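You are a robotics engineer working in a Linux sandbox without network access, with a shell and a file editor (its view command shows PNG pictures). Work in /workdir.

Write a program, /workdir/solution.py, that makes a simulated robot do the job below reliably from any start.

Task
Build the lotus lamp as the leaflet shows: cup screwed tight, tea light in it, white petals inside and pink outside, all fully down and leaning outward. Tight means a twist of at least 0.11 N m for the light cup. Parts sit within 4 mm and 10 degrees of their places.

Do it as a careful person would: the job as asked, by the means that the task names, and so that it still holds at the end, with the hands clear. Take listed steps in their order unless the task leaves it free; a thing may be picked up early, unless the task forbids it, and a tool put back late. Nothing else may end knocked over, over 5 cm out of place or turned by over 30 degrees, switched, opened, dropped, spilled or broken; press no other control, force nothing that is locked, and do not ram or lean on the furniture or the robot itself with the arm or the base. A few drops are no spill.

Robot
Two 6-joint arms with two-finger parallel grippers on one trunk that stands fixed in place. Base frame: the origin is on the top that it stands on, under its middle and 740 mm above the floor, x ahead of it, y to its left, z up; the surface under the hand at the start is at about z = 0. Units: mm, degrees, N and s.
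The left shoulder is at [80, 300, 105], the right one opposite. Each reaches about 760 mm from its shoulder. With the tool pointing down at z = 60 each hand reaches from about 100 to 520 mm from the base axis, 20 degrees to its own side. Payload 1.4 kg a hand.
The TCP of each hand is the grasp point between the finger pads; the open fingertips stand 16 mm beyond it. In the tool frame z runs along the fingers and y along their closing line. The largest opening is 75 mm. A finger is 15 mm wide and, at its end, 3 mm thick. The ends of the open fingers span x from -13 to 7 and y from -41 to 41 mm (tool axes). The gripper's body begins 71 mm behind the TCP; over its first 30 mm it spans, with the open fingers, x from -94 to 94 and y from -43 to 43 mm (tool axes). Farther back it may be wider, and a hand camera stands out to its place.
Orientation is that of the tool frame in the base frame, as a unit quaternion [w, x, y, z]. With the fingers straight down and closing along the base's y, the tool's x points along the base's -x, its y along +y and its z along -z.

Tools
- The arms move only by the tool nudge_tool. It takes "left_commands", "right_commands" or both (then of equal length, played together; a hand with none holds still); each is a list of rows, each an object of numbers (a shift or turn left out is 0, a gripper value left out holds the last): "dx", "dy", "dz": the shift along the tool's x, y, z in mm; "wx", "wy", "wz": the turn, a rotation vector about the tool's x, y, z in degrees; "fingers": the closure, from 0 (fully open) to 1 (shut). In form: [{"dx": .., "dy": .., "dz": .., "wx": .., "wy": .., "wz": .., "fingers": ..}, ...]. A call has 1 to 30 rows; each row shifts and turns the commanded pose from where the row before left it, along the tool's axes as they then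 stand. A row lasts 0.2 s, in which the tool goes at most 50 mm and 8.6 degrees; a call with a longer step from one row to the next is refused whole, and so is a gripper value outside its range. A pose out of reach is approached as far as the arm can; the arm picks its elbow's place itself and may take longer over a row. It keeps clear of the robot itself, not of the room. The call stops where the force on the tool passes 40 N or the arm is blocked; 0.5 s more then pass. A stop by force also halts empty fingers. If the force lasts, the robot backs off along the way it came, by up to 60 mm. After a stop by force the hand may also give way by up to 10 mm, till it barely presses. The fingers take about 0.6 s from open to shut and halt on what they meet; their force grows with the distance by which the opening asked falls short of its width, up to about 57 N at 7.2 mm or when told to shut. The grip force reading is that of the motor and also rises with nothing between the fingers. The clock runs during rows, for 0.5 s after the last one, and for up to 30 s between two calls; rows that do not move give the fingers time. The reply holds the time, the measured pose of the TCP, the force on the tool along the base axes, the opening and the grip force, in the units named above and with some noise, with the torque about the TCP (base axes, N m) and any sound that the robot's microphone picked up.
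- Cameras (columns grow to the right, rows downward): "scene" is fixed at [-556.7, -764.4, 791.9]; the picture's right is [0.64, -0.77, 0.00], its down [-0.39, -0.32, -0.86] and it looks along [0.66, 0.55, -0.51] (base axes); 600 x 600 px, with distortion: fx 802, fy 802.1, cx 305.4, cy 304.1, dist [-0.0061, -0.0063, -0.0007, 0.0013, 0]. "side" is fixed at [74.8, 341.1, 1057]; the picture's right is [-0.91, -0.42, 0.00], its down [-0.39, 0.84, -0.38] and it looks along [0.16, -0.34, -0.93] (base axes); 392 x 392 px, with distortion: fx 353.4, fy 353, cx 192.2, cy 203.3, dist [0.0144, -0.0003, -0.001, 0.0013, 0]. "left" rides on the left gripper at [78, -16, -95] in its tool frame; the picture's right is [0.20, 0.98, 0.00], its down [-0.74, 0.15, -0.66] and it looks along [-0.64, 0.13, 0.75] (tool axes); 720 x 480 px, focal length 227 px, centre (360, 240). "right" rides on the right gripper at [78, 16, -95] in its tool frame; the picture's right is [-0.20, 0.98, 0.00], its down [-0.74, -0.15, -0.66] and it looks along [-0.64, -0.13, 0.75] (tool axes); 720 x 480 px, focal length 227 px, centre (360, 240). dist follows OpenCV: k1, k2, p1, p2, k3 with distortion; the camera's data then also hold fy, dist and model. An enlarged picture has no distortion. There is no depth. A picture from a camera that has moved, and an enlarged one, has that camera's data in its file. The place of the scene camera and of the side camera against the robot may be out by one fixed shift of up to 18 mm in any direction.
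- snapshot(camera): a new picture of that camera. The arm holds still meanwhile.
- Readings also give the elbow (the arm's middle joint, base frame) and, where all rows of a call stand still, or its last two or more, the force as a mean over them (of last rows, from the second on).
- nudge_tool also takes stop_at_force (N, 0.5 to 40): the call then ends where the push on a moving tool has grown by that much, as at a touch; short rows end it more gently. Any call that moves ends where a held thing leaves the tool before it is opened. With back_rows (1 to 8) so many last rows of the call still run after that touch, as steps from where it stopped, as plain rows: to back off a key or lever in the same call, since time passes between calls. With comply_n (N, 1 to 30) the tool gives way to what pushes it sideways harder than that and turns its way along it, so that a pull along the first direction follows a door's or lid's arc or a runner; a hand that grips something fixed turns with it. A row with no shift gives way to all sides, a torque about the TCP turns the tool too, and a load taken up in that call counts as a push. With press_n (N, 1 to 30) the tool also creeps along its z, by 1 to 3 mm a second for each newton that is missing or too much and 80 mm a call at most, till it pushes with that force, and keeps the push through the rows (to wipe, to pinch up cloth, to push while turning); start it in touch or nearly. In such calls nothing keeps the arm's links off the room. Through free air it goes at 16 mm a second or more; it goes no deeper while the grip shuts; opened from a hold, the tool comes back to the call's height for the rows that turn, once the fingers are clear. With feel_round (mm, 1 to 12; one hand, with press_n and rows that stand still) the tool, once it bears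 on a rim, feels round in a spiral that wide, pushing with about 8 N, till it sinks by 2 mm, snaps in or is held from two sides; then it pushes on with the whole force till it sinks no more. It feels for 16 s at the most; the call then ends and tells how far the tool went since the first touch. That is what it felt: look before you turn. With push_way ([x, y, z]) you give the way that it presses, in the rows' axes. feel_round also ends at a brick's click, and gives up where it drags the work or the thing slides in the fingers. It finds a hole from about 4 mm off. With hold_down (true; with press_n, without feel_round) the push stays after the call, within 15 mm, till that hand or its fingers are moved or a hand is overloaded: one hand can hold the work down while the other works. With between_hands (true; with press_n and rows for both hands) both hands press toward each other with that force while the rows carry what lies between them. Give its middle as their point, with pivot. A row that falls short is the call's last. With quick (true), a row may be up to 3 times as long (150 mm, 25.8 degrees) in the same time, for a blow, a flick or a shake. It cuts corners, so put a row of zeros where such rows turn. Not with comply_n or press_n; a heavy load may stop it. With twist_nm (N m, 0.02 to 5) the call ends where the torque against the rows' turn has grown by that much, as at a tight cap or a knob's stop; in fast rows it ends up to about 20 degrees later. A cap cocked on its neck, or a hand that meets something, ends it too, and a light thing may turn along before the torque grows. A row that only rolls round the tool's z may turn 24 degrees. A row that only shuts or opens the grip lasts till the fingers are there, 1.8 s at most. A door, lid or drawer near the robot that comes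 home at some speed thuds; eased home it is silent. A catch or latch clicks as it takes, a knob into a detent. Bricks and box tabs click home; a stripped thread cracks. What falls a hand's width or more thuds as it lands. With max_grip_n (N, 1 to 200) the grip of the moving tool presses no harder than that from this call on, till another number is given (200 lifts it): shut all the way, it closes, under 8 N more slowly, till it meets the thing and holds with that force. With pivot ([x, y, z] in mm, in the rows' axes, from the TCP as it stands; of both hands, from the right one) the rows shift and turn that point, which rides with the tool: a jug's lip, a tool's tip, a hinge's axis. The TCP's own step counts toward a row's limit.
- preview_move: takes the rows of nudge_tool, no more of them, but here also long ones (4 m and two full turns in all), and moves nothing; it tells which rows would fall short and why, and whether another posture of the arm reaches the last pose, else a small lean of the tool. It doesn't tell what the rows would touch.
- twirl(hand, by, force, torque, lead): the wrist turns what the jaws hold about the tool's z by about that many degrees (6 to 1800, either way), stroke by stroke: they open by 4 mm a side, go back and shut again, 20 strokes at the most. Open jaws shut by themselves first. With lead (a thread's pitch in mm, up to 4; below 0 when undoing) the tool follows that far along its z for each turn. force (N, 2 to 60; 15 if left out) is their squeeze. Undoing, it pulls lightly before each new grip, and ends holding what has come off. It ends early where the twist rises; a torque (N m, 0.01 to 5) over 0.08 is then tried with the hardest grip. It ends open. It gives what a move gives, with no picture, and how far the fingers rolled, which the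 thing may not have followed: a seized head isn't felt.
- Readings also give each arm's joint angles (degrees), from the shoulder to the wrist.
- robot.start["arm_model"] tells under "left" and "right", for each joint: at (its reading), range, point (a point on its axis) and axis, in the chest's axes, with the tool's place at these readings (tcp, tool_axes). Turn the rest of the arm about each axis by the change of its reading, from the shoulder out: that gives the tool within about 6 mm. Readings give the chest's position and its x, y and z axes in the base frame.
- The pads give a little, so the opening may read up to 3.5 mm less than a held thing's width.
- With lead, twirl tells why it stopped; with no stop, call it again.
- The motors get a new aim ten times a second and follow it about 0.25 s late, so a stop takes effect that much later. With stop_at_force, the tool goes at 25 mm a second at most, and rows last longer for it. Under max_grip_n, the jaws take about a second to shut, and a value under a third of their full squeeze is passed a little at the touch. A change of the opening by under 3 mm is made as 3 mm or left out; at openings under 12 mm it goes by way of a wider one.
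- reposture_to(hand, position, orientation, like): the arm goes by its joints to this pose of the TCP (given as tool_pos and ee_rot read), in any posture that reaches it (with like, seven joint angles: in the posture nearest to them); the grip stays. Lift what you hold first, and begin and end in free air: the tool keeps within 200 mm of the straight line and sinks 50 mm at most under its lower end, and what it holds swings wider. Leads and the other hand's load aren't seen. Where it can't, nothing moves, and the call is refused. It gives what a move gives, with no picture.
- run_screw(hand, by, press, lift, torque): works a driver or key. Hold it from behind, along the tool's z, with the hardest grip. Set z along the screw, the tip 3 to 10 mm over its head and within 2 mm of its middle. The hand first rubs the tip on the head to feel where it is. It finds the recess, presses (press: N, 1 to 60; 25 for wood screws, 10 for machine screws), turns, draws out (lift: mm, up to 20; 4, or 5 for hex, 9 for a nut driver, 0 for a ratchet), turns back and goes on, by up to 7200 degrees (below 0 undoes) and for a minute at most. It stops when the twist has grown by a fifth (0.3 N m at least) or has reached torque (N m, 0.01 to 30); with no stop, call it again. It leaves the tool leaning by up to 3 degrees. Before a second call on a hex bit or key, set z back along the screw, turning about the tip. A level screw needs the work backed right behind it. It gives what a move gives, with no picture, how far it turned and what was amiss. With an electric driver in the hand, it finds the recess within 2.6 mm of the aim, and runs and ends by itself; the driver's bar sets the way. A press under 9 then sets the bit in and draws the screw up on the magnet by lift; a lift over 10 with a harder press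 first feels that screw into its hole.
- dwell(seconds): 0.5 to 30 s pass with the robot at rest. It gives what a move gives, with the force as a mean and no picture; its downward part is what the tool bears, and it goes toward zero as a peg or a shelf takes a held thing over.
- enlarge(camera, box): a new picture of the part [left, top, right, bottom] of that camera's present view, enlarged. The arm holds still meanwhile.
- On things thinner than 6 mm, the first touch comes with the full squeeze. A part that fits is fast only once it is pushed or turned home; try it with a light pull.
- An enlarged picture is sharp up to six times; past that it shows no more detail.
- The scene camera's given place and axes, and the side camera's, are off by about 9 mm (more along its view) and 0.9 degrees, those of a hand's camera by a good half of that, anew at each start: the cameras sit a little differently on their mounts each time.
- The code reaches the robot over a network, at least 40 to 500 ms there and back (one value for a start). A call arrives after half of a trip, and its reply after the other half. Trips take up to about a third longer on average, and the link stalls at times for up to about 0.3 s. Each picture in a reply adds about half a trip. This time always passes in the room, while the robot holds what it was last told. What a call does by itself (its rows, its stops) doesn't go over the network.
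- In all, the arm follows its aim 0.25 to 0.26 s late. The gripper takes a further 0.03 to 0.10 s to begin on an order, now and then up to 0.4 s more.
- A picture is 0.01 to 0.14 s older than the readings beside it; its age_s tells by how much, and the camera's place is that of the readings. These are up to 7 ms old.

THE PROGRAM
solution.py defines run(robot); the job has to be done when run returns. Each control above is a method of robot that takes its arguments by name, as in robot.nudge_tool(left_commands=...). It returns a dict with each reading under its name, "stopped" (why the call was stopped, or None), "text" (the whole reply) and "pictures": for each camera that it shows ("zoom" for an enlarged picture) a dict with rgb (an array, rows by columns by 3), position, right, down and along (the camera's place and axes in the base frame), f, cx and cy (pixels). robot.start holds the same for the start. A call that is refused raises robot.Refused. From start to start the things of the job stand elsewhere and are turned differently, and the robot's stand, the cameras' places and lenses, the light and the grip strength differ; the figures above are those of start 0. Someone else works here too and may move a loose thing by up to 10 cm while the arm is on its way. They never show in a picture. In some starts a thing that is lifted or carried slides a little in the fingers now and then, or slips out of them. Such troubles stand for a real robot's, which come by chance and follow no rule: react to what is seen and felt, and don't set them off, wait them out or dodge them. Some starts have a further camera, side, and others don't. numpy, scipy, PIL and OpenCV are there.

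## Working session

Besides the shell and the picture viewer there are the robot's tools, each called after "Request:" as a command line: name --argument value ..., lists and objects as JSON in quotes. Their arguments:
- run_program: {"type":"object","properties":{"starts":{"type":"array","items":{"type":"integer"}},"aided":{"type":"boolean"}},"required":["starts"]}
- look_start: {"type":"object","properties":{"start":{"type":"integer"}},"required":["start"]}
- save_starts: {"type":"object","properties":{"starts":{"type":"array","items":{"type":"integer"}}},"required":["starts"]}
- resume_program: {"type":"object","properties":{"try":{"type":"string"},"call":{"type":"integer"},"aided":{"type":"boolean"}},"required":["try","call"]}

Start 0 reads:
time: 0.0
left_tool_pos: [398.1, 297.3, 131.9]
left_ee_rot: [0.001, -0.003, 1.0, -0.003]
left_contact_force: [-0.7, 0.2, 0.4]
left_moment: [0.03, 0.0, -0.02]
left_width: 74.9
left_finger_force: 0.1
left_joint angles: [0.2, 24.9, 0.0, 72.6, 82.5, 89.7, 0.5]
left_elbow: [190.9, 299.1, 345.2]
right_tool_pos: [399.4, -297.5, 131.0]
right_ee_rot: [0.004, 0.001, 1.0, 0.003]
right_contact_force: [0.6, 0.1, -0.1]
right_moment: [0.01, -0.05, -0.01]
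right_width: 74.9
right_finger_force: 0.0
right_joint angles: [0.3, 24.8, 0.0, 72.8, 81.9, 89.7, 0.3]
right_elbow: [190.9, -299.0, 344.8]
chest position: [0.0, 0.1, 105.0]
chest axes: [[1.0, 0.0, 0.0], [0.0, 1.0, 0.0], [0.0, 0.0, 1.0]]
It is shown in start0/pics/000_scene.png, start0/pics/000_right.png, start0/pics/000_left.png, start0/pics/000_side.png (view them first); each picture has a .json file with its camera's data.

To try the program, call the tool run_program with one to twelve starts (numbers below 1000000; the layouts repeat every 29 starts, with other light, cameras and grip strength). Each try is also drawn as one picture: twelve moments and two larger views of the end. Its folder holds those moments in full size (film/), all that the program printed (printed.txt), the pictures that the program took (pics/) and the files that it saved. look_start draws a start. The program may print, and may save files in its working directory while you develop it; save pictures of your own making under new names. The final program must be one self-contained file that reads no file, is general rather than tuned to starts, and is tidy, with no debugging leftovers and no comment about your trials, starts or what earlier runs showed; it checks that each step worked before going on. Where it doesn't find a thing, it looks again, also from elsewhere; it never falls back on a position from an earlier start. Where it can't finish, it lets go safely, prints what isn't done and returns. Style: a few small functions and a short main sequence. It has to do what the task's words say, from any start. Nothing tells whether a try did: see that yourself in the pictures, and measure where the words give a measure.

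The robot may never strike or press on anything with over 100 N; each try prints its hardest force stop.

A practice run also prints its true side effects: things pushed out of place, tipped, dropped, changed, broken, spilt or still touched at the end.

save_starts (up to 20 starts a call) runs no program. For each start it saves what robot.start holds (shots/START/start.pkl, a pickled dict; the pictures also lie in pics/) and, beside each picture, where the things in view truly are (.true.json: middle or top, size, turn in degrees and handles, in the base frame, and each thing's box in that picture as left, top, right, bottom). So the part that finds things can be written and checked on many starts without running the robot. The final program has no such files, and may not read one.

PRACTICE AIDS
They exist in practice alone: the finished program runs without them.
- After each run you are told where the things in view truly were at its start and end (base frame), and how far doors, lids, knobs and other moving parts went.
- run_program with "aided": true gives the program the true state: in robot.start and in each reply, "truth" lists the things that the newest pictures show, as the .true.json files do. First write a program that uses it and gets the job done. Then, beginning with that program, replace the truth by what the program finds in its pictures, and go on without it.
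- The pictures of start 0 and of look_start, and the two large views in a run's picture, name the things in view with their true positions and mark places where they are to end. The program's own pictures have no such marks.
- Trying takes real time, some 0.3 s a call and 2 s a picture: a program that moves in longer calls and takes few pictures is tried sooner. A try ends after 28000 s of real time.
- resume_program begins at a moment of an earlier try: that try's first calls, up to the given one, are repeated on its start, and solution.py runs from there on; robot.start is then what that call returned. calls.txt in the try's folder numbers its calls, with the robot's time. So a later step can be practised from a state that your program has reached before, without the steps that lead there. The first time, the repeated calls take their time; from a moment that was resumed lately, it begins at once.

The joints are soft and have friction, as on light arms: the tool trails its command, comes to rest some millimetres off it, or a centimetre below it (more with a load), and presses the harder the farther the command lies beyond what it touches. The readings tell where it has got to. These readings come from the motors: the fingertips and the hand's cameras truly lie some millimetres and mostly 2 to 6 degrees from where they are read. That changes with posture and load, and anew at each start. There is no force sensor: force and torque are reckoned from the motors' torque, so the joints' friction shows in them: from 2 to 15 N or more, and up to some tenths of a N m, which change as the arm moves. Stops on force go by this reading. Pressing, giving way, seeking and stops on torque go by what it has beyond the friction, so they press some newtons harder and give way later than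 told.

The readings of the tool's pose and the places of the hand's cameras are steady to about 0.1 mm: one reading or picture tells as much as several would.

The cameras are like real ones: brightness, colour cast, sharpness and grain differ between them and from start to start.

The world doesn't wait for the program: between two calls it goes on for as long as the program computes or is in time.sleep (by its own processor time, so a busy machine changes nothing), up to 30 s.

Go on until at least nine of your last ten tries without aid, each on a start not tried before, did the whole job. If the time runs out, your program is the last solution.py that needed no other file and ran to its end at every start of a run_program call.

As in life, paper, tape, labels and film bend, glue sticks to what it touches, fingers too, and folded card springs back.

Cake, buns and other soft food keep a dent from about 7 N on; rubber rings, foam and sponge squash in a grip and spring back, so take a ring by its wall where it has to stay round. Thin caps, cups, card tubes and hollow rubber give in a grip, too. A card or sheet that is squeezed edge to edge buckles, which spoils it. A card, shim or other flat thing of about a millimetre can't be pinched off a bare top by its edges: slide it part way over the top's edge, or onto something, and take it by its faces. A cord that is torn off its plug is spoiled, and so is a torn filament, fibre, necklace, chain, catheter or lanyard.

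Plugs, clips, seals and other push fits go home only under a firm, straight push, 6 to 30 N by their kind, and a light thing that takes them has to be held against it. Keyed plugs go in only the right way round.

```bash
cd /workdir; ls -laR . | head -50; for f in start0/pics/*.json; do echo $f; cat $f; echo; done; nproc; free -g; python3 -V; python3 -c "import cv2, scipy, numpy; print(cv2.__version__, scipy.__version__, numpy.__version__)"
```

```text
.:
total 16
drwxr-xr-x  4 agent agent 4096 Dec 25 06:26 .
drwxr-xr-x 22 root  root  4096 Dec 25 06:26 ..
drwxr-xr-x  2 agent agent 4096 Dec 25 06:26 pics
drwxr-xr-x  3 agent agent 4096 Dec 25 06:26 start0

./pics:
total 8
drwxr-xr-x 2 agent agent 4096 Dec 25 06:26 .
drwxr-xr-x 4 agent agent 4096 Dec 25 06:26 ..

./start0:
total 12
drwxr-xr-x 3 agent agent 4096 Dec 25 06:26 .
drwxr-xr-x 4 agent agent 4096 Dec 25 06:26 ..
drwxr-xr-x 2 agent agent 4096 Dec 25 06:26 pics

./start0/pics:
total 1712
drwxr-xr-x 2 agent agent   4096 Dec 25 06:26 .
drwxr-xr-x 3 agent agent   4096 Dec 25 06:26 ..
-rw-r--r-- 1 agent agent    195 Jan  1  1970 000_left.json
-rw-r--r-- 1 agent agent 487421 Jan  1  1970 000_left.png
-rw-r--r-- 1 agent agent    195 Jan  1  1970 000_right.json
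-rw-r--r-- 1 agent agent 459173 Jan  1  1970 000_right.png
-rw-r--r-- 1 agent agent    274 Jan  1  1970 000_scene.json
-rw-r--r-- 1 agent agent 533280 Jan  1  1970 000_scene.png
-rw-r--r-- 1 agent agent    274 Jan  1  1970 000_side.json
-rw-r--r-- 1 agent agent 238373 Jan  1  1970 000_side.png
start0/pics/000_left.json
{"position": [321.3, 282.1, 227.6], "right": [-0.2063, 0.9785, -0.0054], "down": [0.737, 0.1591, 0.6569], "along": [0.6436, 0.1316, -0.7539], "f": 227.2, "cx": 360.0, "cy": 240.0, "age_s": 0.047}
start0/pics/000_right.json
{"position": [319.5, -283.2, 224.9], "right": [0.2055, 0.9786, 0.0063], "down": [0.7332, -0.1582, 0.6614], "along": [0.6482, -0.1313, -0.75], "f": 227.2, "cx": 360.0, "cy": 240.0, "age_s": 0.025}
start0/pics/000_scene.json
{"position": [-556.7, -764.4, 791.9], "right": [0.6364, -0.7713, 0.0], "down": [-0.3936, -0.3248, -0.86], "along": [0.6633, 0.5473, -0.5103], "f": 802.0, "cx": 305.4, "cy": 304.1, "fy": 802.1, "dist": [-0.0061, -0.0063, -0.0007, 0.0013, 0], "model": "radial", "age_s": 0.07}
start0/pics/000_side.json
{"position": [74.8, 341.1, 1057.0], "right": [-0.9055, -0.4244, 0.0], "down": [-0.3933, 0.8391, -0.3759], "along": [0.1595, -0.3404, -0.9266], "f": 353.4, "cx": 192.2, "cy": 203.3, "fy": 353.0, "dist": [0.0144, -0.0003, -0.001, 0.0013, 0], "model": "radial", "age_s": 0.058}
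2
               total        used        free      shared  buff/cache   available
Mem:               3           0           3           0           0           3
Swap:              0           0           0
Python 3.13.15
4.12.0 1.16.1 2.3.5
```

View /workdir/start0/pics/000_scene.png

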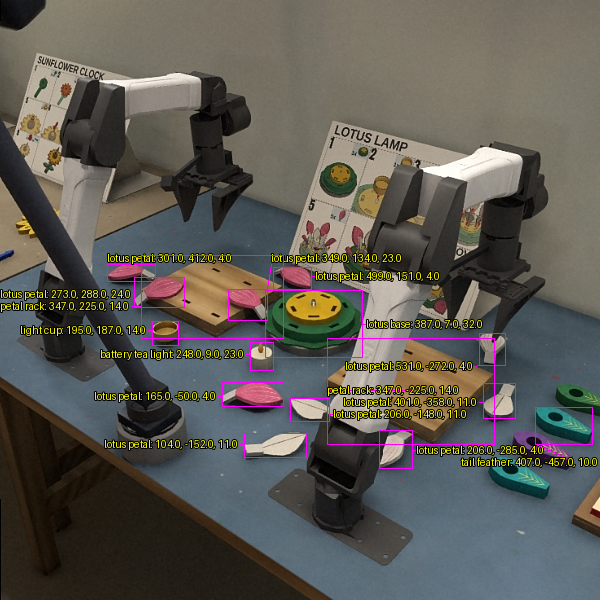

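View /workdir/start0/pics/000_right.png

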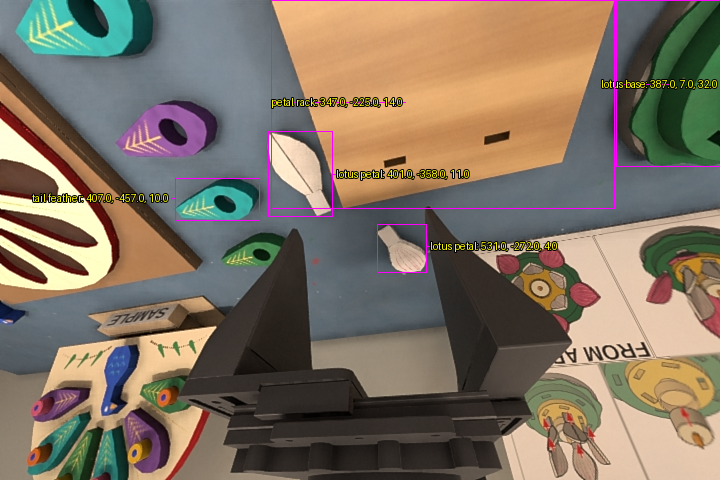

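View /workdir/start0/pics/000_left.png

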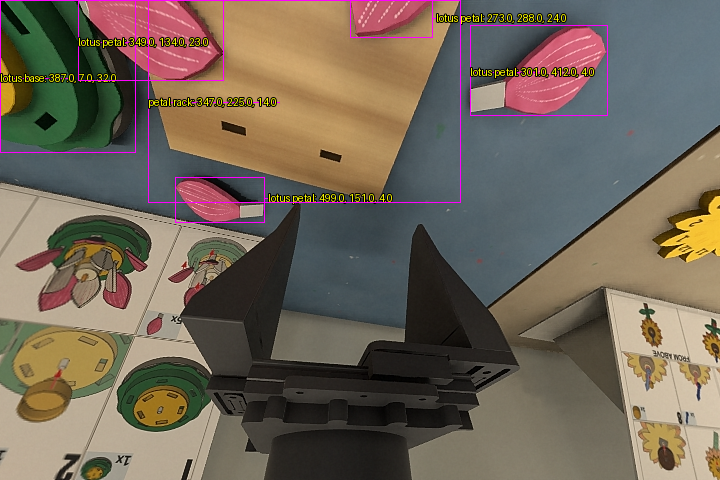

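View /workdir/start0/pics/000_side.png

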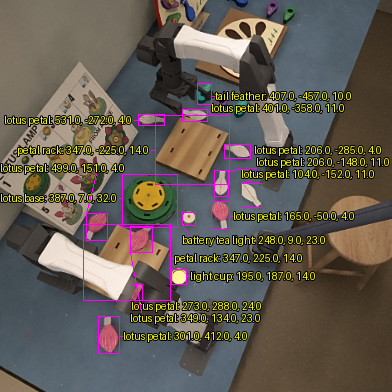

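Request:
save_starts --starts '[0,1,2,3,4,5,6,7,8,9,10,11,12,13,14,15,16,17,18,19]'

```text
shots/0: start.pkl, pics/000_scene.true.json, pics/000_right.true.json, pics/000_left.true.json, pics/000_side.true.json
shots/1: start.pkl, pics/000_scene.true.json, pics/000_right.true.json, pics/000_left.true.json, pics/000_side.true.json
shots/2: start.pkl, pics/000_scene.true.json, pics/000_right.true.json, pics/000_left.true.json, pics/000_side.true.json
shots/3: start.pkl, pics/000_scene.true.json, pics/000_right.true.json, pics/000_left.true.json, pics/000_side.true.json
shots/4: start.pkl, pics/000_scene.true.json, pics/000_right.true.json, pics/000_left.true.json, pics/000_side.true.json
shots/5: start.pkl, pics/000_scene.true.json, pics/000_right.true.json, pics/000_left.true.json, pics/000_side.true.json
shots/6: start.pkl, pics/000_scene.true.json, pics/000_right.true.json, pics/000_left.true.json, pics/000_side.true.json
shots/7: start.pkl, pics/000_scene.true.json, pics/000_right.true.json, pics/000_left.true.json, pics/000_side.true.json
shots/8: start.pkl, pics/000_scene.true.json, pics/000_right.true.json, pics/000_left.true.json, pics/000_side.true.json
shots/9: start.pkl, pics/000_scene.true.json, pics/000_right.true.json, pics/000_left.true.json, pics/000_side.true.json
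shots/10: start.pkl, pics/000_scene.true.json, pics/000_right.true.json, pics/000_left.true.json, pics/000_side.true.json
shots/11: start.pkl, pics/000_scene.true.json, pics/000_right.true.json, pics/000_left.true.json, pics/000_side.true.json
shots/12: start.pkl, pics/000_scene.true.json, pics/000_right.true.json, pics/000_left.true.json, pics/000_side.true.json
shots/13: start.pkl, pics/000_scene.true.json, pics/000_right.true.json, pics/000_left.true.json, pics/000_side.true.json
shots/14: start.pkl, pics/000_scene.true.json, pics/000_right.true.json, pics/000_left.true.json, pics/000_side.true.json
shots/15: start.pkl, pics/000_scene.true.json, pics/000_right.true.json, pics/000_left.true.json, pics/000_side.true.json
shots/16: start.pkl, pics/000_scene.true.json, pics/000_right.true.json, pics/000_left.true.json, pics/000_side.true.json
shots/17: start.pkl, pics/000_scene.true.json, pics/000_right.true.json, pics/000_left.true.json, pics/000_side.true.json
shots/18: start.pkl, pics/000_scene.true.json, pics/000_right.true.json, pics/000_left.true.json, pics/000_side.true.json
shots/19: start.pkl, pics/000_scene.true.json, pics/000_right.true.json, pics/000_left.true.json, pics/000_side.true.json
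```

Request:
look_start --start 1

```text
time: 0.0
left_tool_pos: [397.8, 297.2, 131.8]
left_ee_rot: [0.001, -0.002, 1.0, -0.003]
left_contact_force: [-0.1, -0.2, -0.4]
left_moment: [0.02, 0.01, -0.02]
left_width: 74.9
left_finger_force: 0.1
left_joint angles: [0.3, 24.8, 0.0, 72.7, 82.4, 89.7, 0.5]
left_elbow: [190.9, 299.1, 345.0]
right_tool_pos: [397.9, -297.4, 131.0]
right_ee_rot: [0.001, 0.003, 1.0, 0.003]
right_contact_force: [-0.4, -0.1, -0.4]
right_moment: [0.0, 0.01, -0.01]
right_width: 74.9
right_finger_force: 0.1
right_joint angles: [0.2, 24.8, 0.0, 72.9, 82.2, 89.7, 0.5]
right_elbow: [190.9, -299.1, 345.0]
chest position: [0.1, -0.0, 105.0]
chest axes: [[1.0, 0.0, 0.0], [0.0, 1.0, 0.0], [0.0, 0.0, 1.0]]
pictures: runs/002_start1/pics/000_scene.png, runs/002_start1/pics/000_right.png, runs/002_start1/pics/000_left.png, runs/002_start1/pics/000_side.png
```

```bash
cd /workdir; cat shots/0/pics/000_scene.true.json; echo; ls shots/0/pics; python3 -c "
import pickle
d=pickle.load(open('shots/0/start.pkl','rb'))
for k,v in d.items():
    if k!='pictures': print(k, repr(v))
for k,v in d['pictures'].items(): print(k,{a:(b if a!='rgb' else b.shape) for a,b in v.items()})
"; pip list 2>/dev/null
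```

```text
{"time_s": 0.0, "things": [{"name": "lotus base", "centre": [387.0, 7.0, 32.0], "size": [172.0, 172.0, 64.0], "yaw": 94.0, "tilt": 0, "foot_top_z": [0.0, 64.0], "box": [265, 290, 362, 357]}, {"name": "lotus petal", "centre": [273.0, 288.0, 24.0], "size": [55.0, 57.0, 82.0], "yaw": -112.0, "tilt": 50, "foot_top_z": [-31.0, 78.0], "box": [134, 277, 184, 307]}, {"name": "lotus petal", "centre": [301.0, 412.0, 4.0], "size": [55.0, 57.0, 82.0], "yaw": 36.0, "tilt": 57, "foot_top_z": [-43.0, 50.0], "box": [107, 264, 155, 281]}, {"name": "lotus petal", "centre": [165.0, -50.0, 4.0], "size": [55.0, 57.0, 82.0], "yaw": -142.0, "tilt": 57, "foot_top_z": [-43.0, 50.0], "box": [222, 382, 283, 406]}, {"name": "lotus petal", "centre": [499.0, 151.0, 4.0], "size": [55.0, 57.0, 82.0], "yaw": 177.0, "tilt": 57, "foot_top_z": [-43.0, 50.0], "box": [273, 267, 311, 289]}, {"name": "lotus petal", "centre": [349.0, 134.0, 23.0], "size": [55.0, 57.0, 82.0], "yaw": -2.0, "tilt": 48, "foot_top_z": [-26.0, 72.0], "box": [228, 289, 267, 320]}, {"name": "lotus petal", "centre": [531.0, -272.0, 4.0], "size": [46.0, 29.0, 91.0], "yaw": -66.0, "tilt": 76, "foot_top_z": [-21.0, 29.0], "box": [479, 333, 505, 365]}, {"name": "lotus petal", "centre": [104.0, -152.0, 11.0], "size": [46.0, 29.0, 91.0], "yaw": 57.0, "tilt": 101, "foot_top_z": [-12.0, 34.0], "box": [244, 433, 306, 457]}, {"name": "lotus petal", "centre": [401.0, -358.0, 11.0], "size": [46.0, 29.0, 91.0], "yaw": -80.0, "tilt": 101, "foot_top_z": [-12.0, 34.0], "box": [483, 383, 515, 418]}, {"name": "lotus petal", "centre": [206.0, -285.0, 4.0], "size": [46.0, 29.0, 91.0], "yaw": 92.0, "tilt": 76, "foot_top_z": [-21.0, 29.0], "box": [379, 430, 412, 468]}, {"name": "lotus petal", "centre": [206.0, -148.0, 11.0], "size": [46.0, 29.0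, 91.0], "yaw": -162.0, "tilt": 101, "foot_top_z": [-12.0, 34.0], "box": [290, 398, 329, 421]}, {"name": "battery tea light", "centre": [248.0, 9.0, 23.0], "size": [38.0, 38.0, 45.0], "yaw": -107.0, "tilt": 0, "foot_top_z": [0.0, 45.0], "box": [250, 342, 273, 370]}, {"name": "light cup", "centre": [195.0, 187.0, 14.0], "size": [46.0, 44.0, 28.0], "yaw": -120.0, "tilt": 0, "foot_top_z": [0.0, 28.0], "box": [152, 321, 178, 345]}, {"name": "petal rack", "centre": [347.0, 225.0, 14.0], "size": [200.0, 180.0, 27.0], "yaw": -90.0, "tilt": 0, "foot_top_z": [0.0, 27.0], "box": [141, 255, 283, 338]}, {"name": "petal rack", "centre": [347.0, -225.0, 14.0], "size": [200.0, 180.0, 27.0], "yaw": -90.0, "tilt": 0, "foot_top_z": [0.0, 27.0], "box": [327, 338, 494, 444]}, {"name": "tail feather", "centre": [407.0, -457.0, 10.0], "size": [41.0, 87.0, 20.0], "yaw": -2.0, "tilt": 0, "foot_top_z": [0.0, 20.0], "box": [535, 407, 592, 444]}]}
000_left.json
000_left.png
000_left.true.json
000_right.json
000_right.png
000_right.true.json
000_scene.json
000_scene.png
000_scene.true.json
000_side.json
000_side.png
000_side.true.json
stopped None
text 'time: 0.0\nleft_tool_pos: [398.1, 297.3, 131.9]\nleft_ee_rot: [0.001, -0.003, 1.0, -0.003]\nleft_contact_force: [-0.7, 0.2, 0.4]\nleft_moment: [0.03, 0.0, -0.02]\nleft_width: 74.9\nleft_finger_force: 0.1\nleft_joint angles: [0.2, 24.9, 0.0, 72.6, 82.5, 89.7, 0.5]\nleft_elbow: [190.9, 299.1, 345.2]\nright_tool_pos: [399.4, -297.5, 131.0]\nright_ee_rot: [0.004, 0.001, 1.0, 0.003]\nright_contact_force: [0.6, 0.1, -0.1]\nright_moment: [0.01, -0.05, -0.01]\nright_width: 74.9\nright_finger_force: 0.0\nright_joint angles: [0.3, 24.8, 0.0, 72.8, 81.9, 89.7, 0.3]\nright_elbow: [190.9, -299.0, 344.8]\nchest position: [0.0, 0.1, 105.0]\nchest axes: [[1.0, 0.0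, 0.0], [0.0, 1.0, 0.0], [0.0, 0.0, 1.0]]'
time 0.0
left_tool_pos [398.1, 297.3, 131.9]
left_ee_rot [0.001, -0.003, 1.0, -0.003]
left_contact_force [-0.7, 0.2, 0.4]
left_moment [0.03, 0.0, -0.02]
left_width 74.9
left_finger_force 0.1
left_joint angles [0.2, 24.9, 0.0, 72.6, 82.5, 89.7, 0.5]
left_elbow [190.9, 299.1, 345.2]
right_tool_pos [399.4, -297.5, 131.0]
right_ee_rot [0.004, 0.001, 1.0, 0.003]
right_contact_force [0.6, 0.1, -0.1]
right_moment [0.01, -0.05, -0.01]
right_width 74.9
right_finger_force 0.0
right_joint angles [0.3, 24.8, 0.0, 72.8, 81.9, 89.7, 0.3]
right_elbow [190.9, -299.0, 344.8]
chest position [0.0, 0.1, 105.0]
chest axes [[1.0, 0.0, 0.0], [0.0, 1.0, 0.0], [0.0, 0.0, 1.0]]
arm_model {'left': {'at': [0.23, 24.85, 0.0, 72.59, 82.46, 89.7, 0.51], 'range': [[-148.0, 173.0], [-88.0, 118.0], [0.0, 0.0], [2.0, 175.0], [-88.0, 88.0], [2.0, 178.0], [-118.0, 118.0]], 'point': [[60.0, 300.0, -40.9], [80.0, 299.9, 0.0], [80.0, 299.9, 0.0], [191.0, 299.5, 239.6], [441.7, 298.4, 267.3], [481.3, 298.3, 193.4], [441.8, 298.3, 158.0]], 'axis': [[0.0, 0.0, -1.0], [0.004, 1.0, 0.0], [0.0, 0.0, 0.0], [0.004, 1.0, 0.0], [0.004, 1.0, 0.0], [1.0, -0.004, 0.0016], [-0.0015, 0.0053, 1.0]], 'slides': [False, False, False, False, False, False, False], 'tcp': [398.0, 297.4, 27.0], 'tool_axes': [[-1.0, -0.0048, -0.0015], [-0.0048, 1.0, -0.0053], [0.0015, -0.0053, -1.0]]}, 'right': {'at': [0.25, 24.83, 0.0, 72.81, 81.92, 89.73, 0.33], 'range': [[-148.0, 173.0], [-88.0, 118.0], [0.0, 0.0], [2.0, 175.0], [-88.0, 88.0], [2.0, 178.0], [-118.0, 118.0]], 'point': [[60.0, -300.0, -40.9], [80.0, -299.9, 0.0], [80.0, -299.9, 0.0], [190.9, -299.4, 239.6], [441.7, -298.3, 266.5], [481.7, -298.2, 192.8], [442.5, -298.2, 157.2]], 'axis': [[0.0, 0.0, 1.0], [-0.0044, 1.0, 0.0], [0.0, 0.0, 0.0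], [-0.0044, 1.0, 0.0], [-0.0044, 1.0, 0.0], [-1.0, -0.0044, -0.0076], [0.0076, 0.0048, -1.0]], 'slides': [False, False, False, False, False, False, False], 'tcp': [399.5, -297.5, 25.9], 'tool_axes': [[-1.0, 0.0014, -0.0076], [0.0014, 1.0, 0.0048], [0.0076, 0.0048, -1.0]]}}
scene {'position': array([-556.7, -764.4,  791.9]), 'right': array([ 0.6364, -0.7713,  0.    ]), 'down': array([-0.3936, -0.3248, -0.86  ]), 'along': array([ 0.6633,  0.5473, -0.5103]), 'f': 802.0, 'cx': 305.4, 'cy': 304.1, 'fy': 802.1, 'dist': array([-0.0061, -0.0063, -0.0007,  0.0013,  0.    ]), 'model': 'radial', 'age_s': 0.07, 'rgb': (600, 600, 3)}
right {'position': array([ 319.5, -283.2,  224.9]), 'right': array([0.2055, 0.9786, 0.0063]), 'down': array([ 0.7332, -0.1582,  0.6614]), 'along': array([ 0.6482, -0.1313, -0.75  ]), 'f': 227.2, 'cx': 360.0, 'cy': 240.0, 'age_s': 0.025, 'rgb': (480, 720, 3)}
left {'position': array([321.3, 282.1, 227.6]), 'right': array([-0.2063,  0.9785, -0.0054]), 'down': array([0.737 , 0.1591, 0.6569]), 'along': array([ 0.6436,  0.1316, -0.7539]), 'f': 227.2, 'cx': 360.0, 'cy': 240.0, 'age_s': 0.047, 'rgb': (480, 720, 3)}
side {'position': array([  74.8,  341.1, 1057. ]), 'right': array([-0.9055, -0.4244,  0.    ]), 'down': array([-0.3933,  0.8391, -0.3759]), 'along': array([ 0.1595, -0.3404, -0.9266]), 'f': 353.4, 'cx': 192.2, 'cy': 203.3, 'fy': 353.0, 'dist': array([ 0.0144, -0.0003, -0.001 ,  0.0013,  0.    ]), 'model': 'radial', 'age_s': 0.058, 'rgb': (392, 392, 3)}
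```

View /workdir/runs/002_start1/pics/000_scene.png

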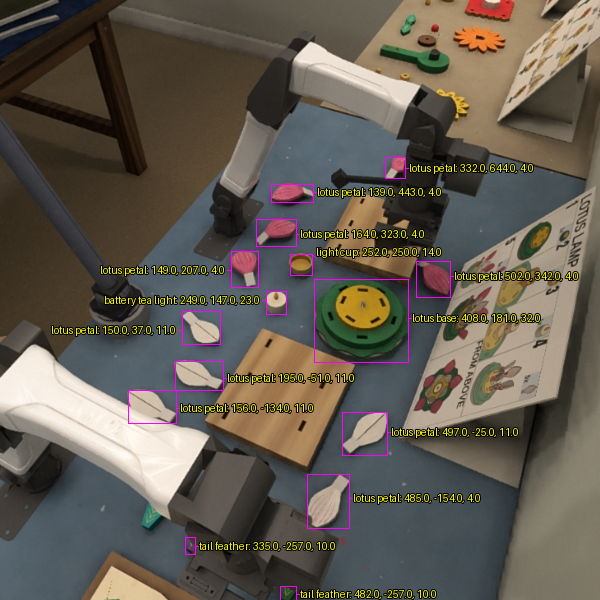

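Request:
save_starts --starts '[20,21,22,23,24,25,26,27,28]'

```text
shots/20: start.pkl, pics/000_scene.true.json, pics/000_right.true.json, pics/000_left.true.json, pics/000_side.true.json
shots/21: start.pkl, pics/000_scene.true.json, pics/000_right.true.json, pics/000_left.true.json, pics/000_side.true.json
shots/22: start.pkl, pics/000_scene.true.json, pics/000_right.true.json, pics/000_left.true.json, pics/000_side.true.json
shots/23: start.pkl, pics/000_scene.true.json, pics/000_right.true.json, pics/000_left.true.json, pics/000_side.true.json
shots/24: start.pkl, pics/000_scene.true.json, pics/000_right.true.json, pics/000_left.true.json, pics/000_side.true.json
shots/25: start.pkl, pics/000_scene.true.json, pics/000_right.true.json, pics/000_left.true.json, pics/000_side.true.json
shots/26: start.pkl, pics/000_scene.true.json, pics/000_right.true.json, pics/000_left.true.json, pics/000_side.true.json
shots/27: start.pkl, pics/000_scene.true.json, pics/000_right.true.json, pics/000_left.true.json, pics/000_side.true.json
shots/28: start.pkl, pics/000_scene.true.json, pics/000_right.true.json, pics/000_left.true.json, pics/000_side.true.json
```

```bash
cd /workdir; mkdir -p dev; cat > dev/survey.py <<'E'
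import json,pickle,glob,numpy as np
from PIL import Image
for s in range(29):
    d=pickle.load(open(f'shots/{s}/start.pkl','rb'))
    th={}
    for f in glob.glob(f'shots/{s}/pics/*.true.json'):
        for t in json.load(open(f))['things']:
            th[(t['name'],tuple(t['centre']))]=t
    print('== start',s,list(d['pictures']), d['pictures']['scene']['position'], d['pictures']['scene']['f'], d['pictures']['scene']['rgb'].shape, 'L',d['left_tool_pos'],'R',d['right_tool_pos'],d['chest position'])
    for k,t in sorted(th.items(), key=lambda kv:(kv[0][0],kv[1]['size'])):
        print('   ',t['name'],t['centre'],t['size'],t['yaw'],t['tilt'],{a:b for a,b in t.items() if a not in('name','centre','size','yaw','tilt','box','foot_top_z')} or '')
E
python3 dev/survey.py > dev/survey.txt; grep '==' dev/survey.txt; grep -v '==' dev/survey.txt | sed 's/\[.*//' | sort | uniq -c; grep -E "lotus base" dev/survey.txt
```

```text
== start 0 ['scene', 'right', 'left', 'side'] [-556.7 -764.4  791.9] 802.0 (600, 600, 3) L [398.1, 297.3, 131.9] R [399.4, -297.5, 131.0] [0.0, 0.1, 105.0]
== start 1 ['scene', 'right', 'left', 'side'] [ 555.4 -407.9  837. ] 542.2 (600, 600, 3) L [397.8, 297.2, 131.8] R [397.9, -297.4, 131.0] [0.1, -0.0, 105.0]
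== start 2 ['scene', 'right', 'left', 'side'] [ -57.1 -338.2  882.9] 659.8 (600, 600, 3) L [399.0, 297.4, 129.6] R [398.3, -297.8, 131.1] [-0.1, 0.0, 105.1]
== start 3 ['scene', 'right', 'left', 'side'] [-430.8  651.2 1539.5] 802.0 (600, 600, 3) L [398.6, 297.6, 131.8] R [399.0, -297.6, 131.0] [0.1, 0.0, 105.0]
== start 4 ['scene', 'right', 'left', 'side'] [-575.   957.2 1123.1] 802.0 (600, 600, 3) L [398.4, 297.3, 133.0] R [399.1, -297.7, 130.9] [-0.0, -0.0, 105.0]
== start 5 ['scene', 'right', 'left', 'side'] [ -344.  -1055.4  1150. ] 802.0 (600, 600, 3) L [399.3, 297.2, 124.4] R [397.0, -297.5, 131.8] [-0.1, -0.2, 105.2]
== start 6 ['scene', 'right', 'left', 'side'] [-243.1 -691.4  655.3] 569.4 (600, 600, 3) L [399.5, 297.9, 112.6] R [399.5, -297.8, 130.8] [0.1, -0.1, 105.1]
== start 7 ['scene', 'right', 'left', 'side'] [-183.3 -423.5  785.4] 592.6 (600, 600, 3) L [398.1, 297.9, 132.0] R [397.0, -297.2, 131.1] [-0.0, -0.0, 105.1]
== start 8 ['scene', 'right', 'left', 'side'] [-108.1 -555.6 1204.9] 802.0 (600, 600, 3) L [158.6, 539.4, 133.0] R [397.6, -297.9, 131.7] [-0.0, -0.1, 105.0]
== start 9 ['scene', 'right', 'left', 'side'] [ -46.7 -526.7  691.8] 586.9 (600, 600, 3) L [399.0, 297.5, 123.1] R [399.0, -297.5, 131.1] [-0.0, -0.0, 104.9]
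== start 10 ['scene', 'right', 'left', 'side'] [-433.6 -642.6  983.5] 800.0 (600, 600, 3) L [396.8, 297.4, 133.0] R [397.5, -297.5, 131.5] [0.0, 0.1, 105.1]
== start 11 ['scene', 'right', 'left', 'side'] [-340.7 -542.1 1144.2] 802.0 (600, 600, 3) L [397.9, 297.7, 133.4] R [397.0, -297.7, 131.9] [-0.1, 0.2, 104.9]
== start 12 ['scene', 'right', 'left', 'side'] [ -97.1 -800.6 1042.7] 782.6 (600, 600, 3) L [398.8, 297.2, 132.0] R [397.7, -297.3, 131.2] [0.0, 0.0, 105.0]
== start 13 ['scene', 'right', 'left', 'side'] [-528.9 -906.3 1214.2] 802.0 (600, 600, 3) L [398.9, 297.5, 122.4] R [398.8, -297.8, 130.8] [-0.0, 0.1, 105.1]
== start 14 ['scene', 'right', 'left', 'side'] [-441.9  876.  1409. ] 802.0 (600, 600, 3) L [398.7, 297.3, 124.4] R [397.3, -297.6, 131.3] [-0.0, -0.0, 105.0]
== start 15 ['scene', 'right', 'left', 'side'] [-285.  1258.3 1352.5] 802.0 (600, 600, 3) L [399.5, 296.9, 115.3] R [398.9, -297.0, 131.0] [-0.1, 0.0, 104.9]
== start 16 ['scene', 'right', 'left', 'side'] [-567.6  934.7 1314.6] 802.0 (600, 600, 3) L [398.7, 297.5, 131.9] R [399.0, -297.4, 131.3] [0.0, -0.0, 105.1]
== start 17 ['scene', 'right', 'left', 'side'] [-268.2 -513.1  711.7] 665.4 (600, 600, 3) L [398.8, 297.5, 132.2] R [399.8, -297.4, 130.6] [0.3, -0.1, 105.0]
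== start 18 ['scene', 'right', 'left', 'side'] [-273.  -675.3 1125.3] 718.7 (600, 600, 3) L [398.5, 297.5, 133.5] R [398.2, -297.8, 130.9] [0.1, -0.0, 104.9]
== start 19 ['scene', 'right', 'left', 'side'] [-251.1 -534.8  742.3] 506.1 (600, 600, 3) L [398.8, 297.0, 126.6] R [398.6, -297.9, 130.8] [-0.1, -0.0, 105.0]
== start 20 ['scene', 'right', 'left', 'side'] [-154.7 -453.1  817.1] 660.5 (600, 600, 3) L [398.6, 297.0, 131.3] R [400.0, -297.7, 130.7] [-0.1, -0.0, 105.0]
== start 21 ['scene', 'right', 'left', 'side'] [-181.3  360.2 1370.8] 802.0 (600, 600, 3) L [398.7, 297.4, 132.4] R [398.4, -297.8, 131.0] [-0.0, -0.0, 104.9]
== start 22 ['scene', 'right', 'left', 'side'] [  88.3 -566.8  859.6] 586.8 (600, 600, 3) L [398.3, 297.3, 134.2] R [399.0, -297.5, 130.8] [-0.0, -0.1, 105.0]
== start 23 ['scene', 'right', 'left', 'side'] [-108.7 -403.5  815.2] 649.6 (600, 600, 3) L [398.7, 297.2, 131.6] R [398.5, -297.6, 131.1] [-0.1, 0.0, 105.1]
== start 24 ['scene', 'right', 'left', 'side'] [-190.1  818.2 1003.7] 802.0 (600, 600, 3) L [398.6, 296.8, 132.2] R [398.1, -297.4, 131.0] [0.0, 0.0, 105.0]
== start 25 ['scene', 'right', 'left', 'side'] [-444.  -780.2 1399.6] 802.0 (600, 600, 3) L [397.6, 297.5, 131.8] R [399.2, -297.4, 131.0] [0.1, 0.2, 105.1]
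== start 26 ['scene', 'right', 'left', 'side'] [-596.9 1086.7  961.1] 802.0 (600, 600, 3) L [398.9, 297.5, 123.7] R [399.4, -297.2, 131.1] [0.1, 0.1, 105.1]
== start 27 ['scene', 'right', 'left', 'side'] [-271.3  572.4 1228. ] 802.0 (600, 600, 3) L [396.9, 297.6, 132.4] R [399.5, -297.4, 131.0] [-0.0, -0.0, 105.1]
== start 28 ['scene', 'right', 'left', 'side'] [-174.3 -615.8  613.1] 546.1 (600, 600, 3) L [399.1, 297.0, 131.3] R [399.3, -297.3, 130.7] [-0.0, 0.0, 105.1]
     29     battery tea light 
      1     empty peacock plaque 
     29     light cup 
     29     lotus base 
    290     lotus petal 
     38     petal rack 
      1     plaque jig 
     47     tail feather 
    lotus base [387.0, 7.0, 32.0] [172.0, 172.0, 64.0] 94.0 0 
    lotus base [408.0, 181.0, 32.0] [172.0, 172.0, 64.0] -87.0 0 
    lotus base [429.0, 104.0, 32.0] [172.0, 172.0, 64.0] -88.0 0 
    lotus base [394.0, -111.0, 32.0] [172.0, 172.0, 64.0] -86.0 0 
    lotus base [424.0, -90.0, 32.0] [172.0, 172.0, 64.0] -86.0 0 
    lotus base [438.0, 223.0, 32.0] [172.0, 172.0, 64.0] -180.0 0 
    lotus base [377.0, -5.0, 32.0] [172.0, 172.0, 64.0] -2.0 0 
    lotus base [410.0, 35.0, 32.0] [172.0, 172.0, 64.0] 85.0 0 
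    lotus base [378.0, 285.0, 32.0] [172.0, 172.0, 64.0] -89.0 0 
    lotus base [402.0, 88.0, 32.0] [172.0, 172.0, 64.0] -84.0 0 
    lotus base [340.0, 26.0, 32.0] [172.0, 172.0, 64.0] 0.0 0 
    lotus base [398.0, 67.0, 32.0] [172.0, 172.0, 64.0] -88.0 0 
    lotus base [403.0, 43.0, 32.0] [172.0, 172.0, 64.0] 103.0 0 
    lotus base [432.0, 93.0, 32.0] [172.0, 172.0, 64.0] 3.0 0 
    lotus base [396.0, 13.0, 32.0] [172.0, 172.0, 64.0] -97.0 0 
    lotus base [355.0, 180.0, 32.0] [172.0, 172.0, 64.0] -89.0 0 
    lotus base [365.0, -23.0, 32.0] [172.0, 172.0, 64.0] -90.0 0 
    lotus base [421.0, 110.0, 32.0] [172.0, 172.0, 64.0] 85.0 0 
    lotus base [397.0, -1.0, 32.0] [172.0, 172.0, 64.0] -87.0 0 
    lotus base [381.0, -1.0, 32.0] [172.0, 172.0, 64.0] -94.0 0 
    lotus base [411.0, 10.0, 32.0] [172.0, 172.0, 64.0] -96.0 0 
    lotus base [392.0, 200.0, 32.0] [172.0, 172.0, 64.0] -90.0 0 
    lotus base [403.0, -9.0, 32.0] [172.0, 172.0, 64.0] -84.0 0 
    lotus base [395.0, 210.0, 32.0] [172.0, 172.0, 64.0] -94.0 0 
    lotus base [384.0, -96.0, 32.0] [172.0, 172.0, 64.0] -93.0 0 
    lotus base [380.0, 107.0, 32.0] [172.0, 172.0, 64.0] -98.0 0 
    lotus base [404.0, -82.0, 32.0] [172.0, 172.0, 64.0] -87.0 0 
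    lotus base [392.0, 0.0, 32.0] [172.0, 172.0, 64.0] -90.0 0 
    lotus base [391.0, 19.0, 32.0] [172.0, 172.0, 64.0] 1.0 0 
```

```bash
cd /workdir; cat > dev/mont.py <<'E'
import pickle,numpy as np,cv2
for k,rng in enumerate([range(0,6),range(6,12),range(12,18),range(18,24),range(24,29)]):
    ims=[]
    for s in rng:
        d=pickle.load(open(f'shots/{s}/start.pkl','rb'))
        im=d['pictures']['scene']['rgb'].copy()
        im=cv2.resize(im,(600,600))
        cv2.putText(im,str(s),(10,30),0,1,(255,255,0),2)
        ims.append(im)
    while len(ims)<6: ims.append(np.zeros_like(ims[0]))
    cv2.imwrite(f'dev/m{k}.png',np.vstack([np.hstack(ims[:3]),np.hstack(ims[3:])])[...,::-1])
E
python3 dev/mont.py
```

```text
(no output)
```

View /workdir/dev/m0.png

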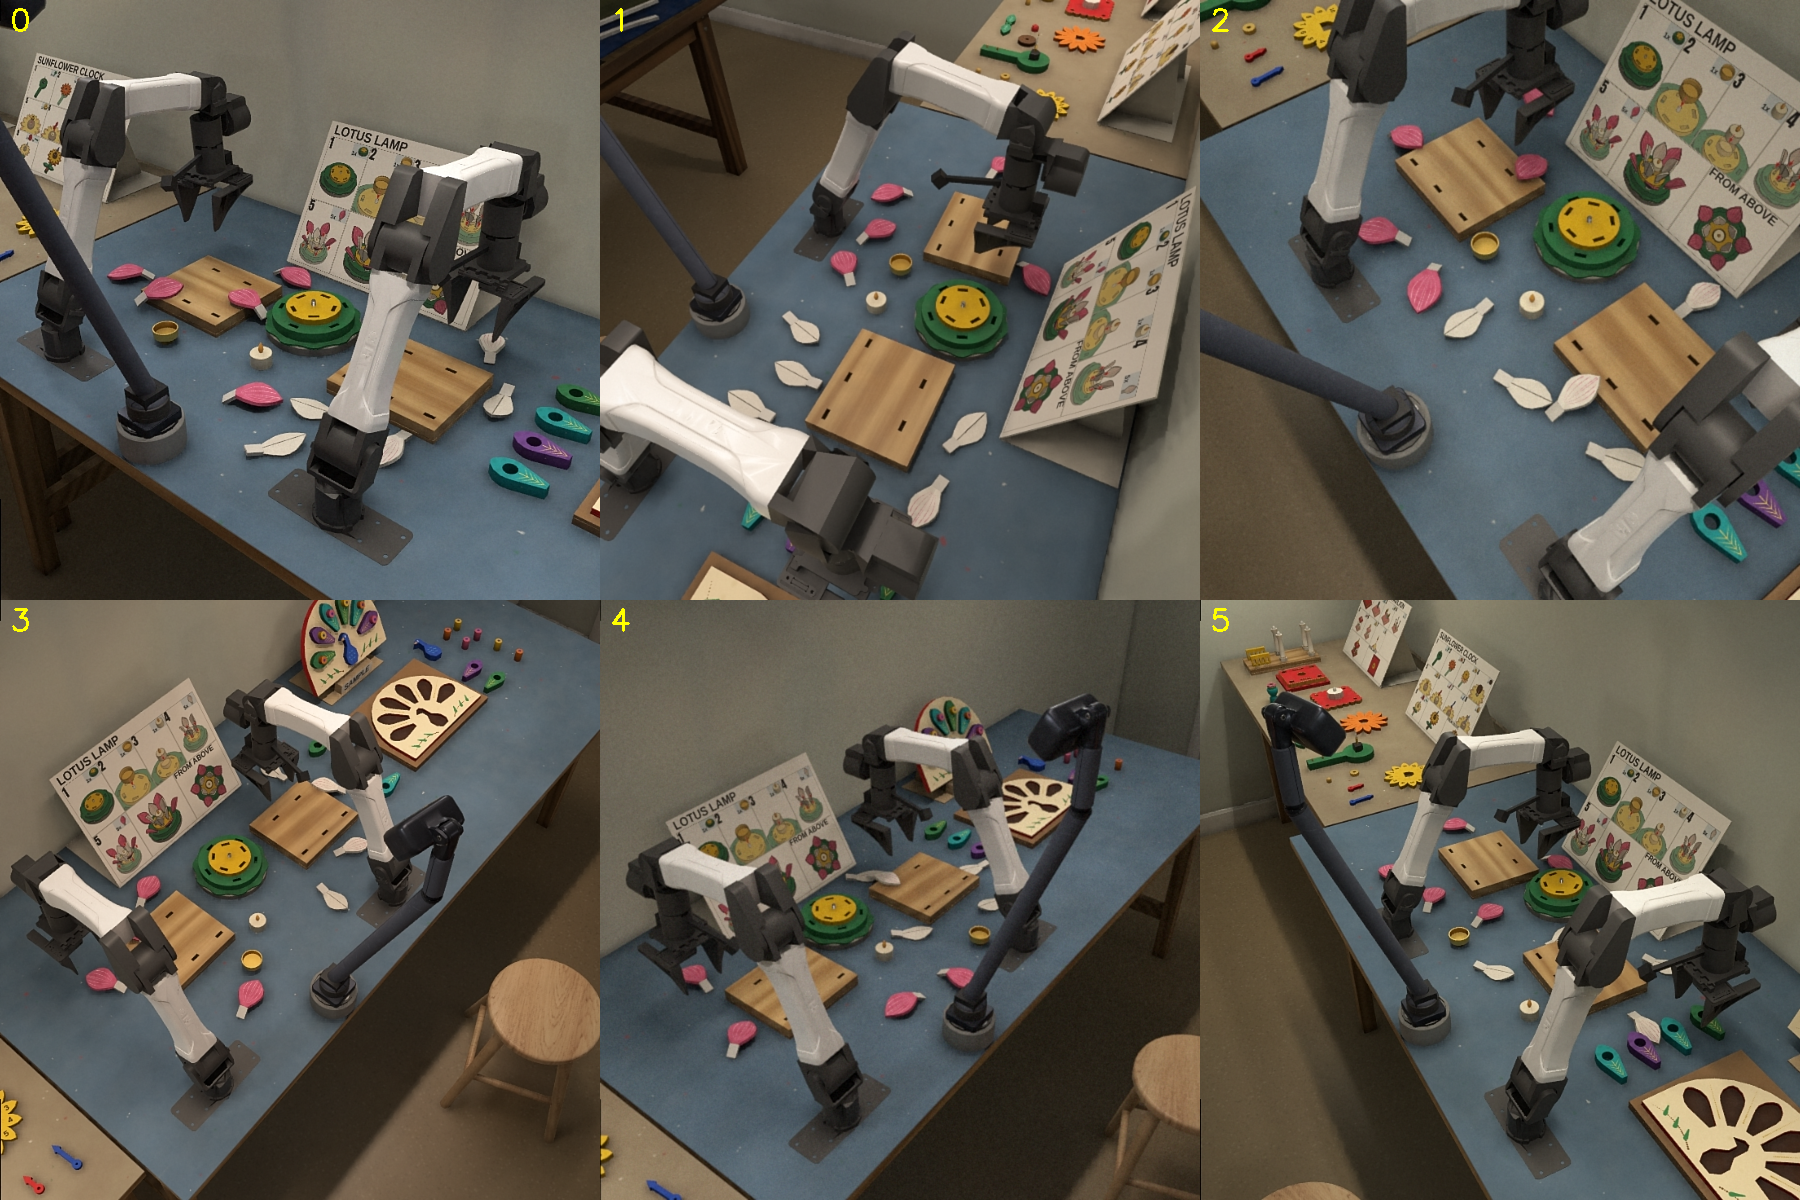

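View /workdir/dev/m1.png

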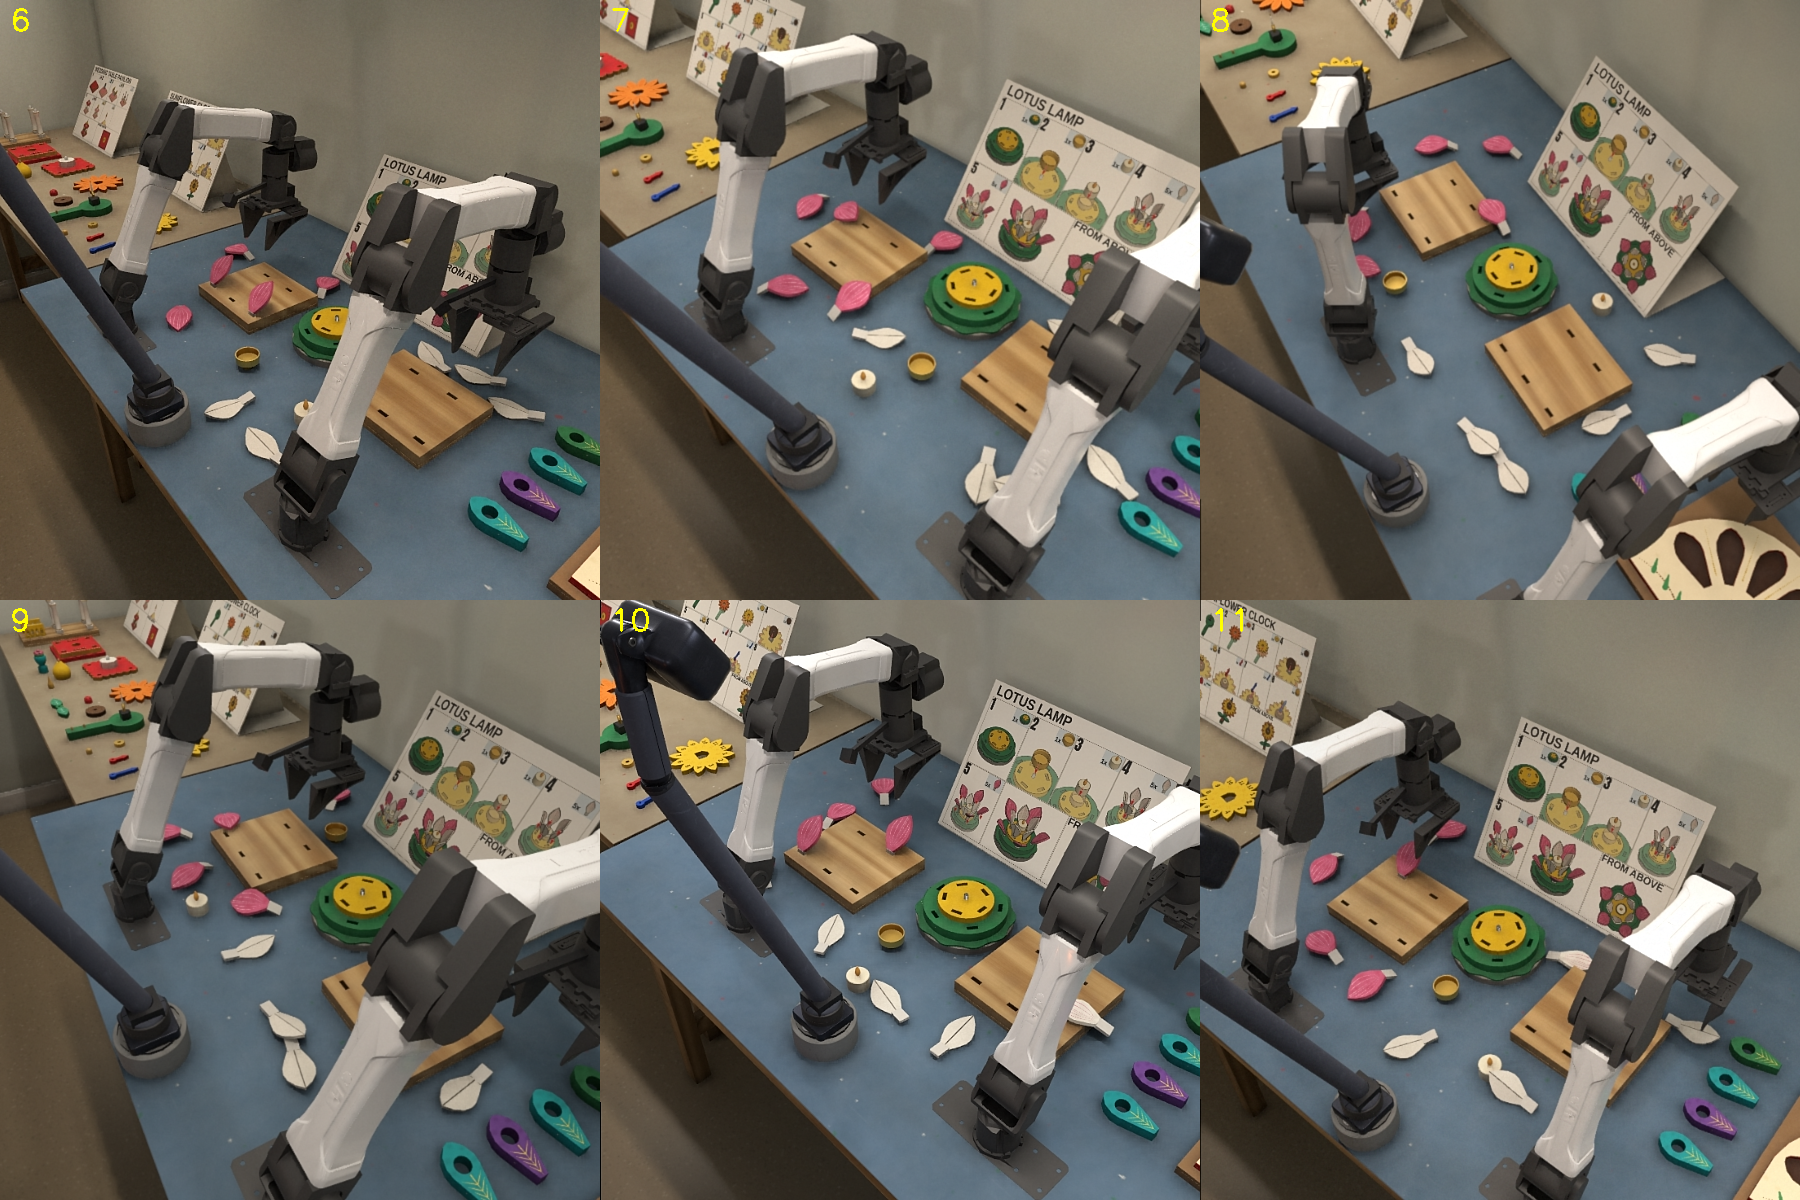

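```bash
cd /workdir; cat > dev/plan.py <<'E'
import json,pickle,glob,numpy as np,cv2
def things(s):
    th={}
    for f in glob.glob(f'shots/{s}/pics/*.true.json'):
        for t in json.load(open(f))['things']:
            th[(t['name'],tuple(t['centre']))]=t
    return list(th.values())
if __name__=='__main__':
  ims=[]
  for s in range(30):
    im=np.full((220,380,3),255,np.uint8)
    P=lambda x,y:(int(200-y/4),int(190-x/4))
    if s<29:
      for t in things(s):
        x,y,z=t['centre']; a=np.radians(t['yaw']); R=np.array([[np.cos(a),-np.sin(a)],[np.sin(a),np.cos(a)]])
        if t['name']=='lotus petal':
            col=(255,0,128) if t['size'][0]>50 else (100,100,100)
            d=R@[0,45]
            cv2.line(im,P(x-d[0],y-d[1]),P(x+d[0],y+d[1]),col,3 if z<15 else 6)
        elif t['name'] in('lotus base','light cup','battery tea light'):
            cv2.circle(im,P(x,y),int(t['size'][0]/8),{'lotus base':(0,150,0),'light cup':(200,150,0),'battery tea light':(0,0,255)}[t['name']],2)
        else:
            w,h=t['size'][:2]
            pts=[P(*(np.array([x,y])+R@[i*w/2,j*h/2])) for i,j in((1,1),(1,-1),(-1,-1),(-1,1))]
            cv2.polylines(im,[np.array(pts)],True,(150,100,50) if 'rack' in t['name'] else (0,200,200),1)
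      for sy in(300,-300): cv2.circle(im,P(60,sy),10,(0,0,0),-1)
      cv2.putText(im,str(s),(5,20),0,.7,(0,0,0),2)
    cv2.rectangle(im,(0,0),(379,219),(0,0,0))
    ims.append(im)
  cv2.imwrite('dev/plan.png',np.vstack([np.hstack(ims[i*5:i*5+5]) for i in range(6)])[...,::-1])
E
python3 dev/plan.py; grep petal dev/survey.txt | grep -v rack | awk '{print $5,$6,$7,$8,$10}' | sort | uniq -c; grep -E "cup|tea" dev/survey.txt | awk '{print $1,$2,$(NF-5),$(NF-4),$(NF-3),$(NF-2),$(NF)}' | sort | uniq -c
```

```text
      2 11.0] [46.0, 29.0, 91.0] 100
    114 11.0] [46.0, 29.0, 91.0] 101
      1 11.0] [46.0, 29.0, 91.0] 102
      1 13.0] [46.0, 29.0, 91.0] 113
      1 13.0] [46.0, 29.0, 91.0] 95
      1 13.0] [46.0, 29.0, 91.0] 96
      1 15.0] [46.0, 29.0, 91.0] 94
      1 17.0] [46.0, 29.0, 91.0] 88
      1 17.0] [55.0, 57.0, 82.0] 40
      1 18.0] [46.0, 29.0, 91.0] 58
      2 19.0] [55.0, 57.0, 82.0] 38
      1 20.0] [46.0, 29.0, 91.0] 56
      2 20.0] [55.0, 57.0, 82.0] 37
      1 21.0] [55.0, 57.0, 82.0] 35
      1 21.0] [55.0, 57.0, 82.0] 37
      1 22.0] [55.0, 57.0, 82.0] 34
      1 22.0] [55.0, 57.0, 82.0] 39
      1 23.0] [46.0, 29.0, 91.0] 51
      5 23.0] [55.0, 57.0, 82.0] 48
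      1 24.0] [55.0, 57.0, 82.0] 37
      4 24.0] [55.0, 57.0, 82.0] 50
      4 27.0] [46.0, 29.0, 91.0] 72
     15 4.0] [46.0, 29.0, 91.0] 76
    114 4.0] [55.0, 57.0, 82.0] 57
     10 48.0] [55.0, 57.0, 82.0] 3
      1 5.0] [55.0, 57.0, 82.0] 60
      1 5.0] [55.0, 57.0, 82.0] 61
      1 53.0] [46.0, 29.0, 91.0] 3
     29 battery tea 23.0] [38.0, 38.0, 45.0] 0
     29 light cup 14.0] [46.0, 44.0, 28.0] 0
```

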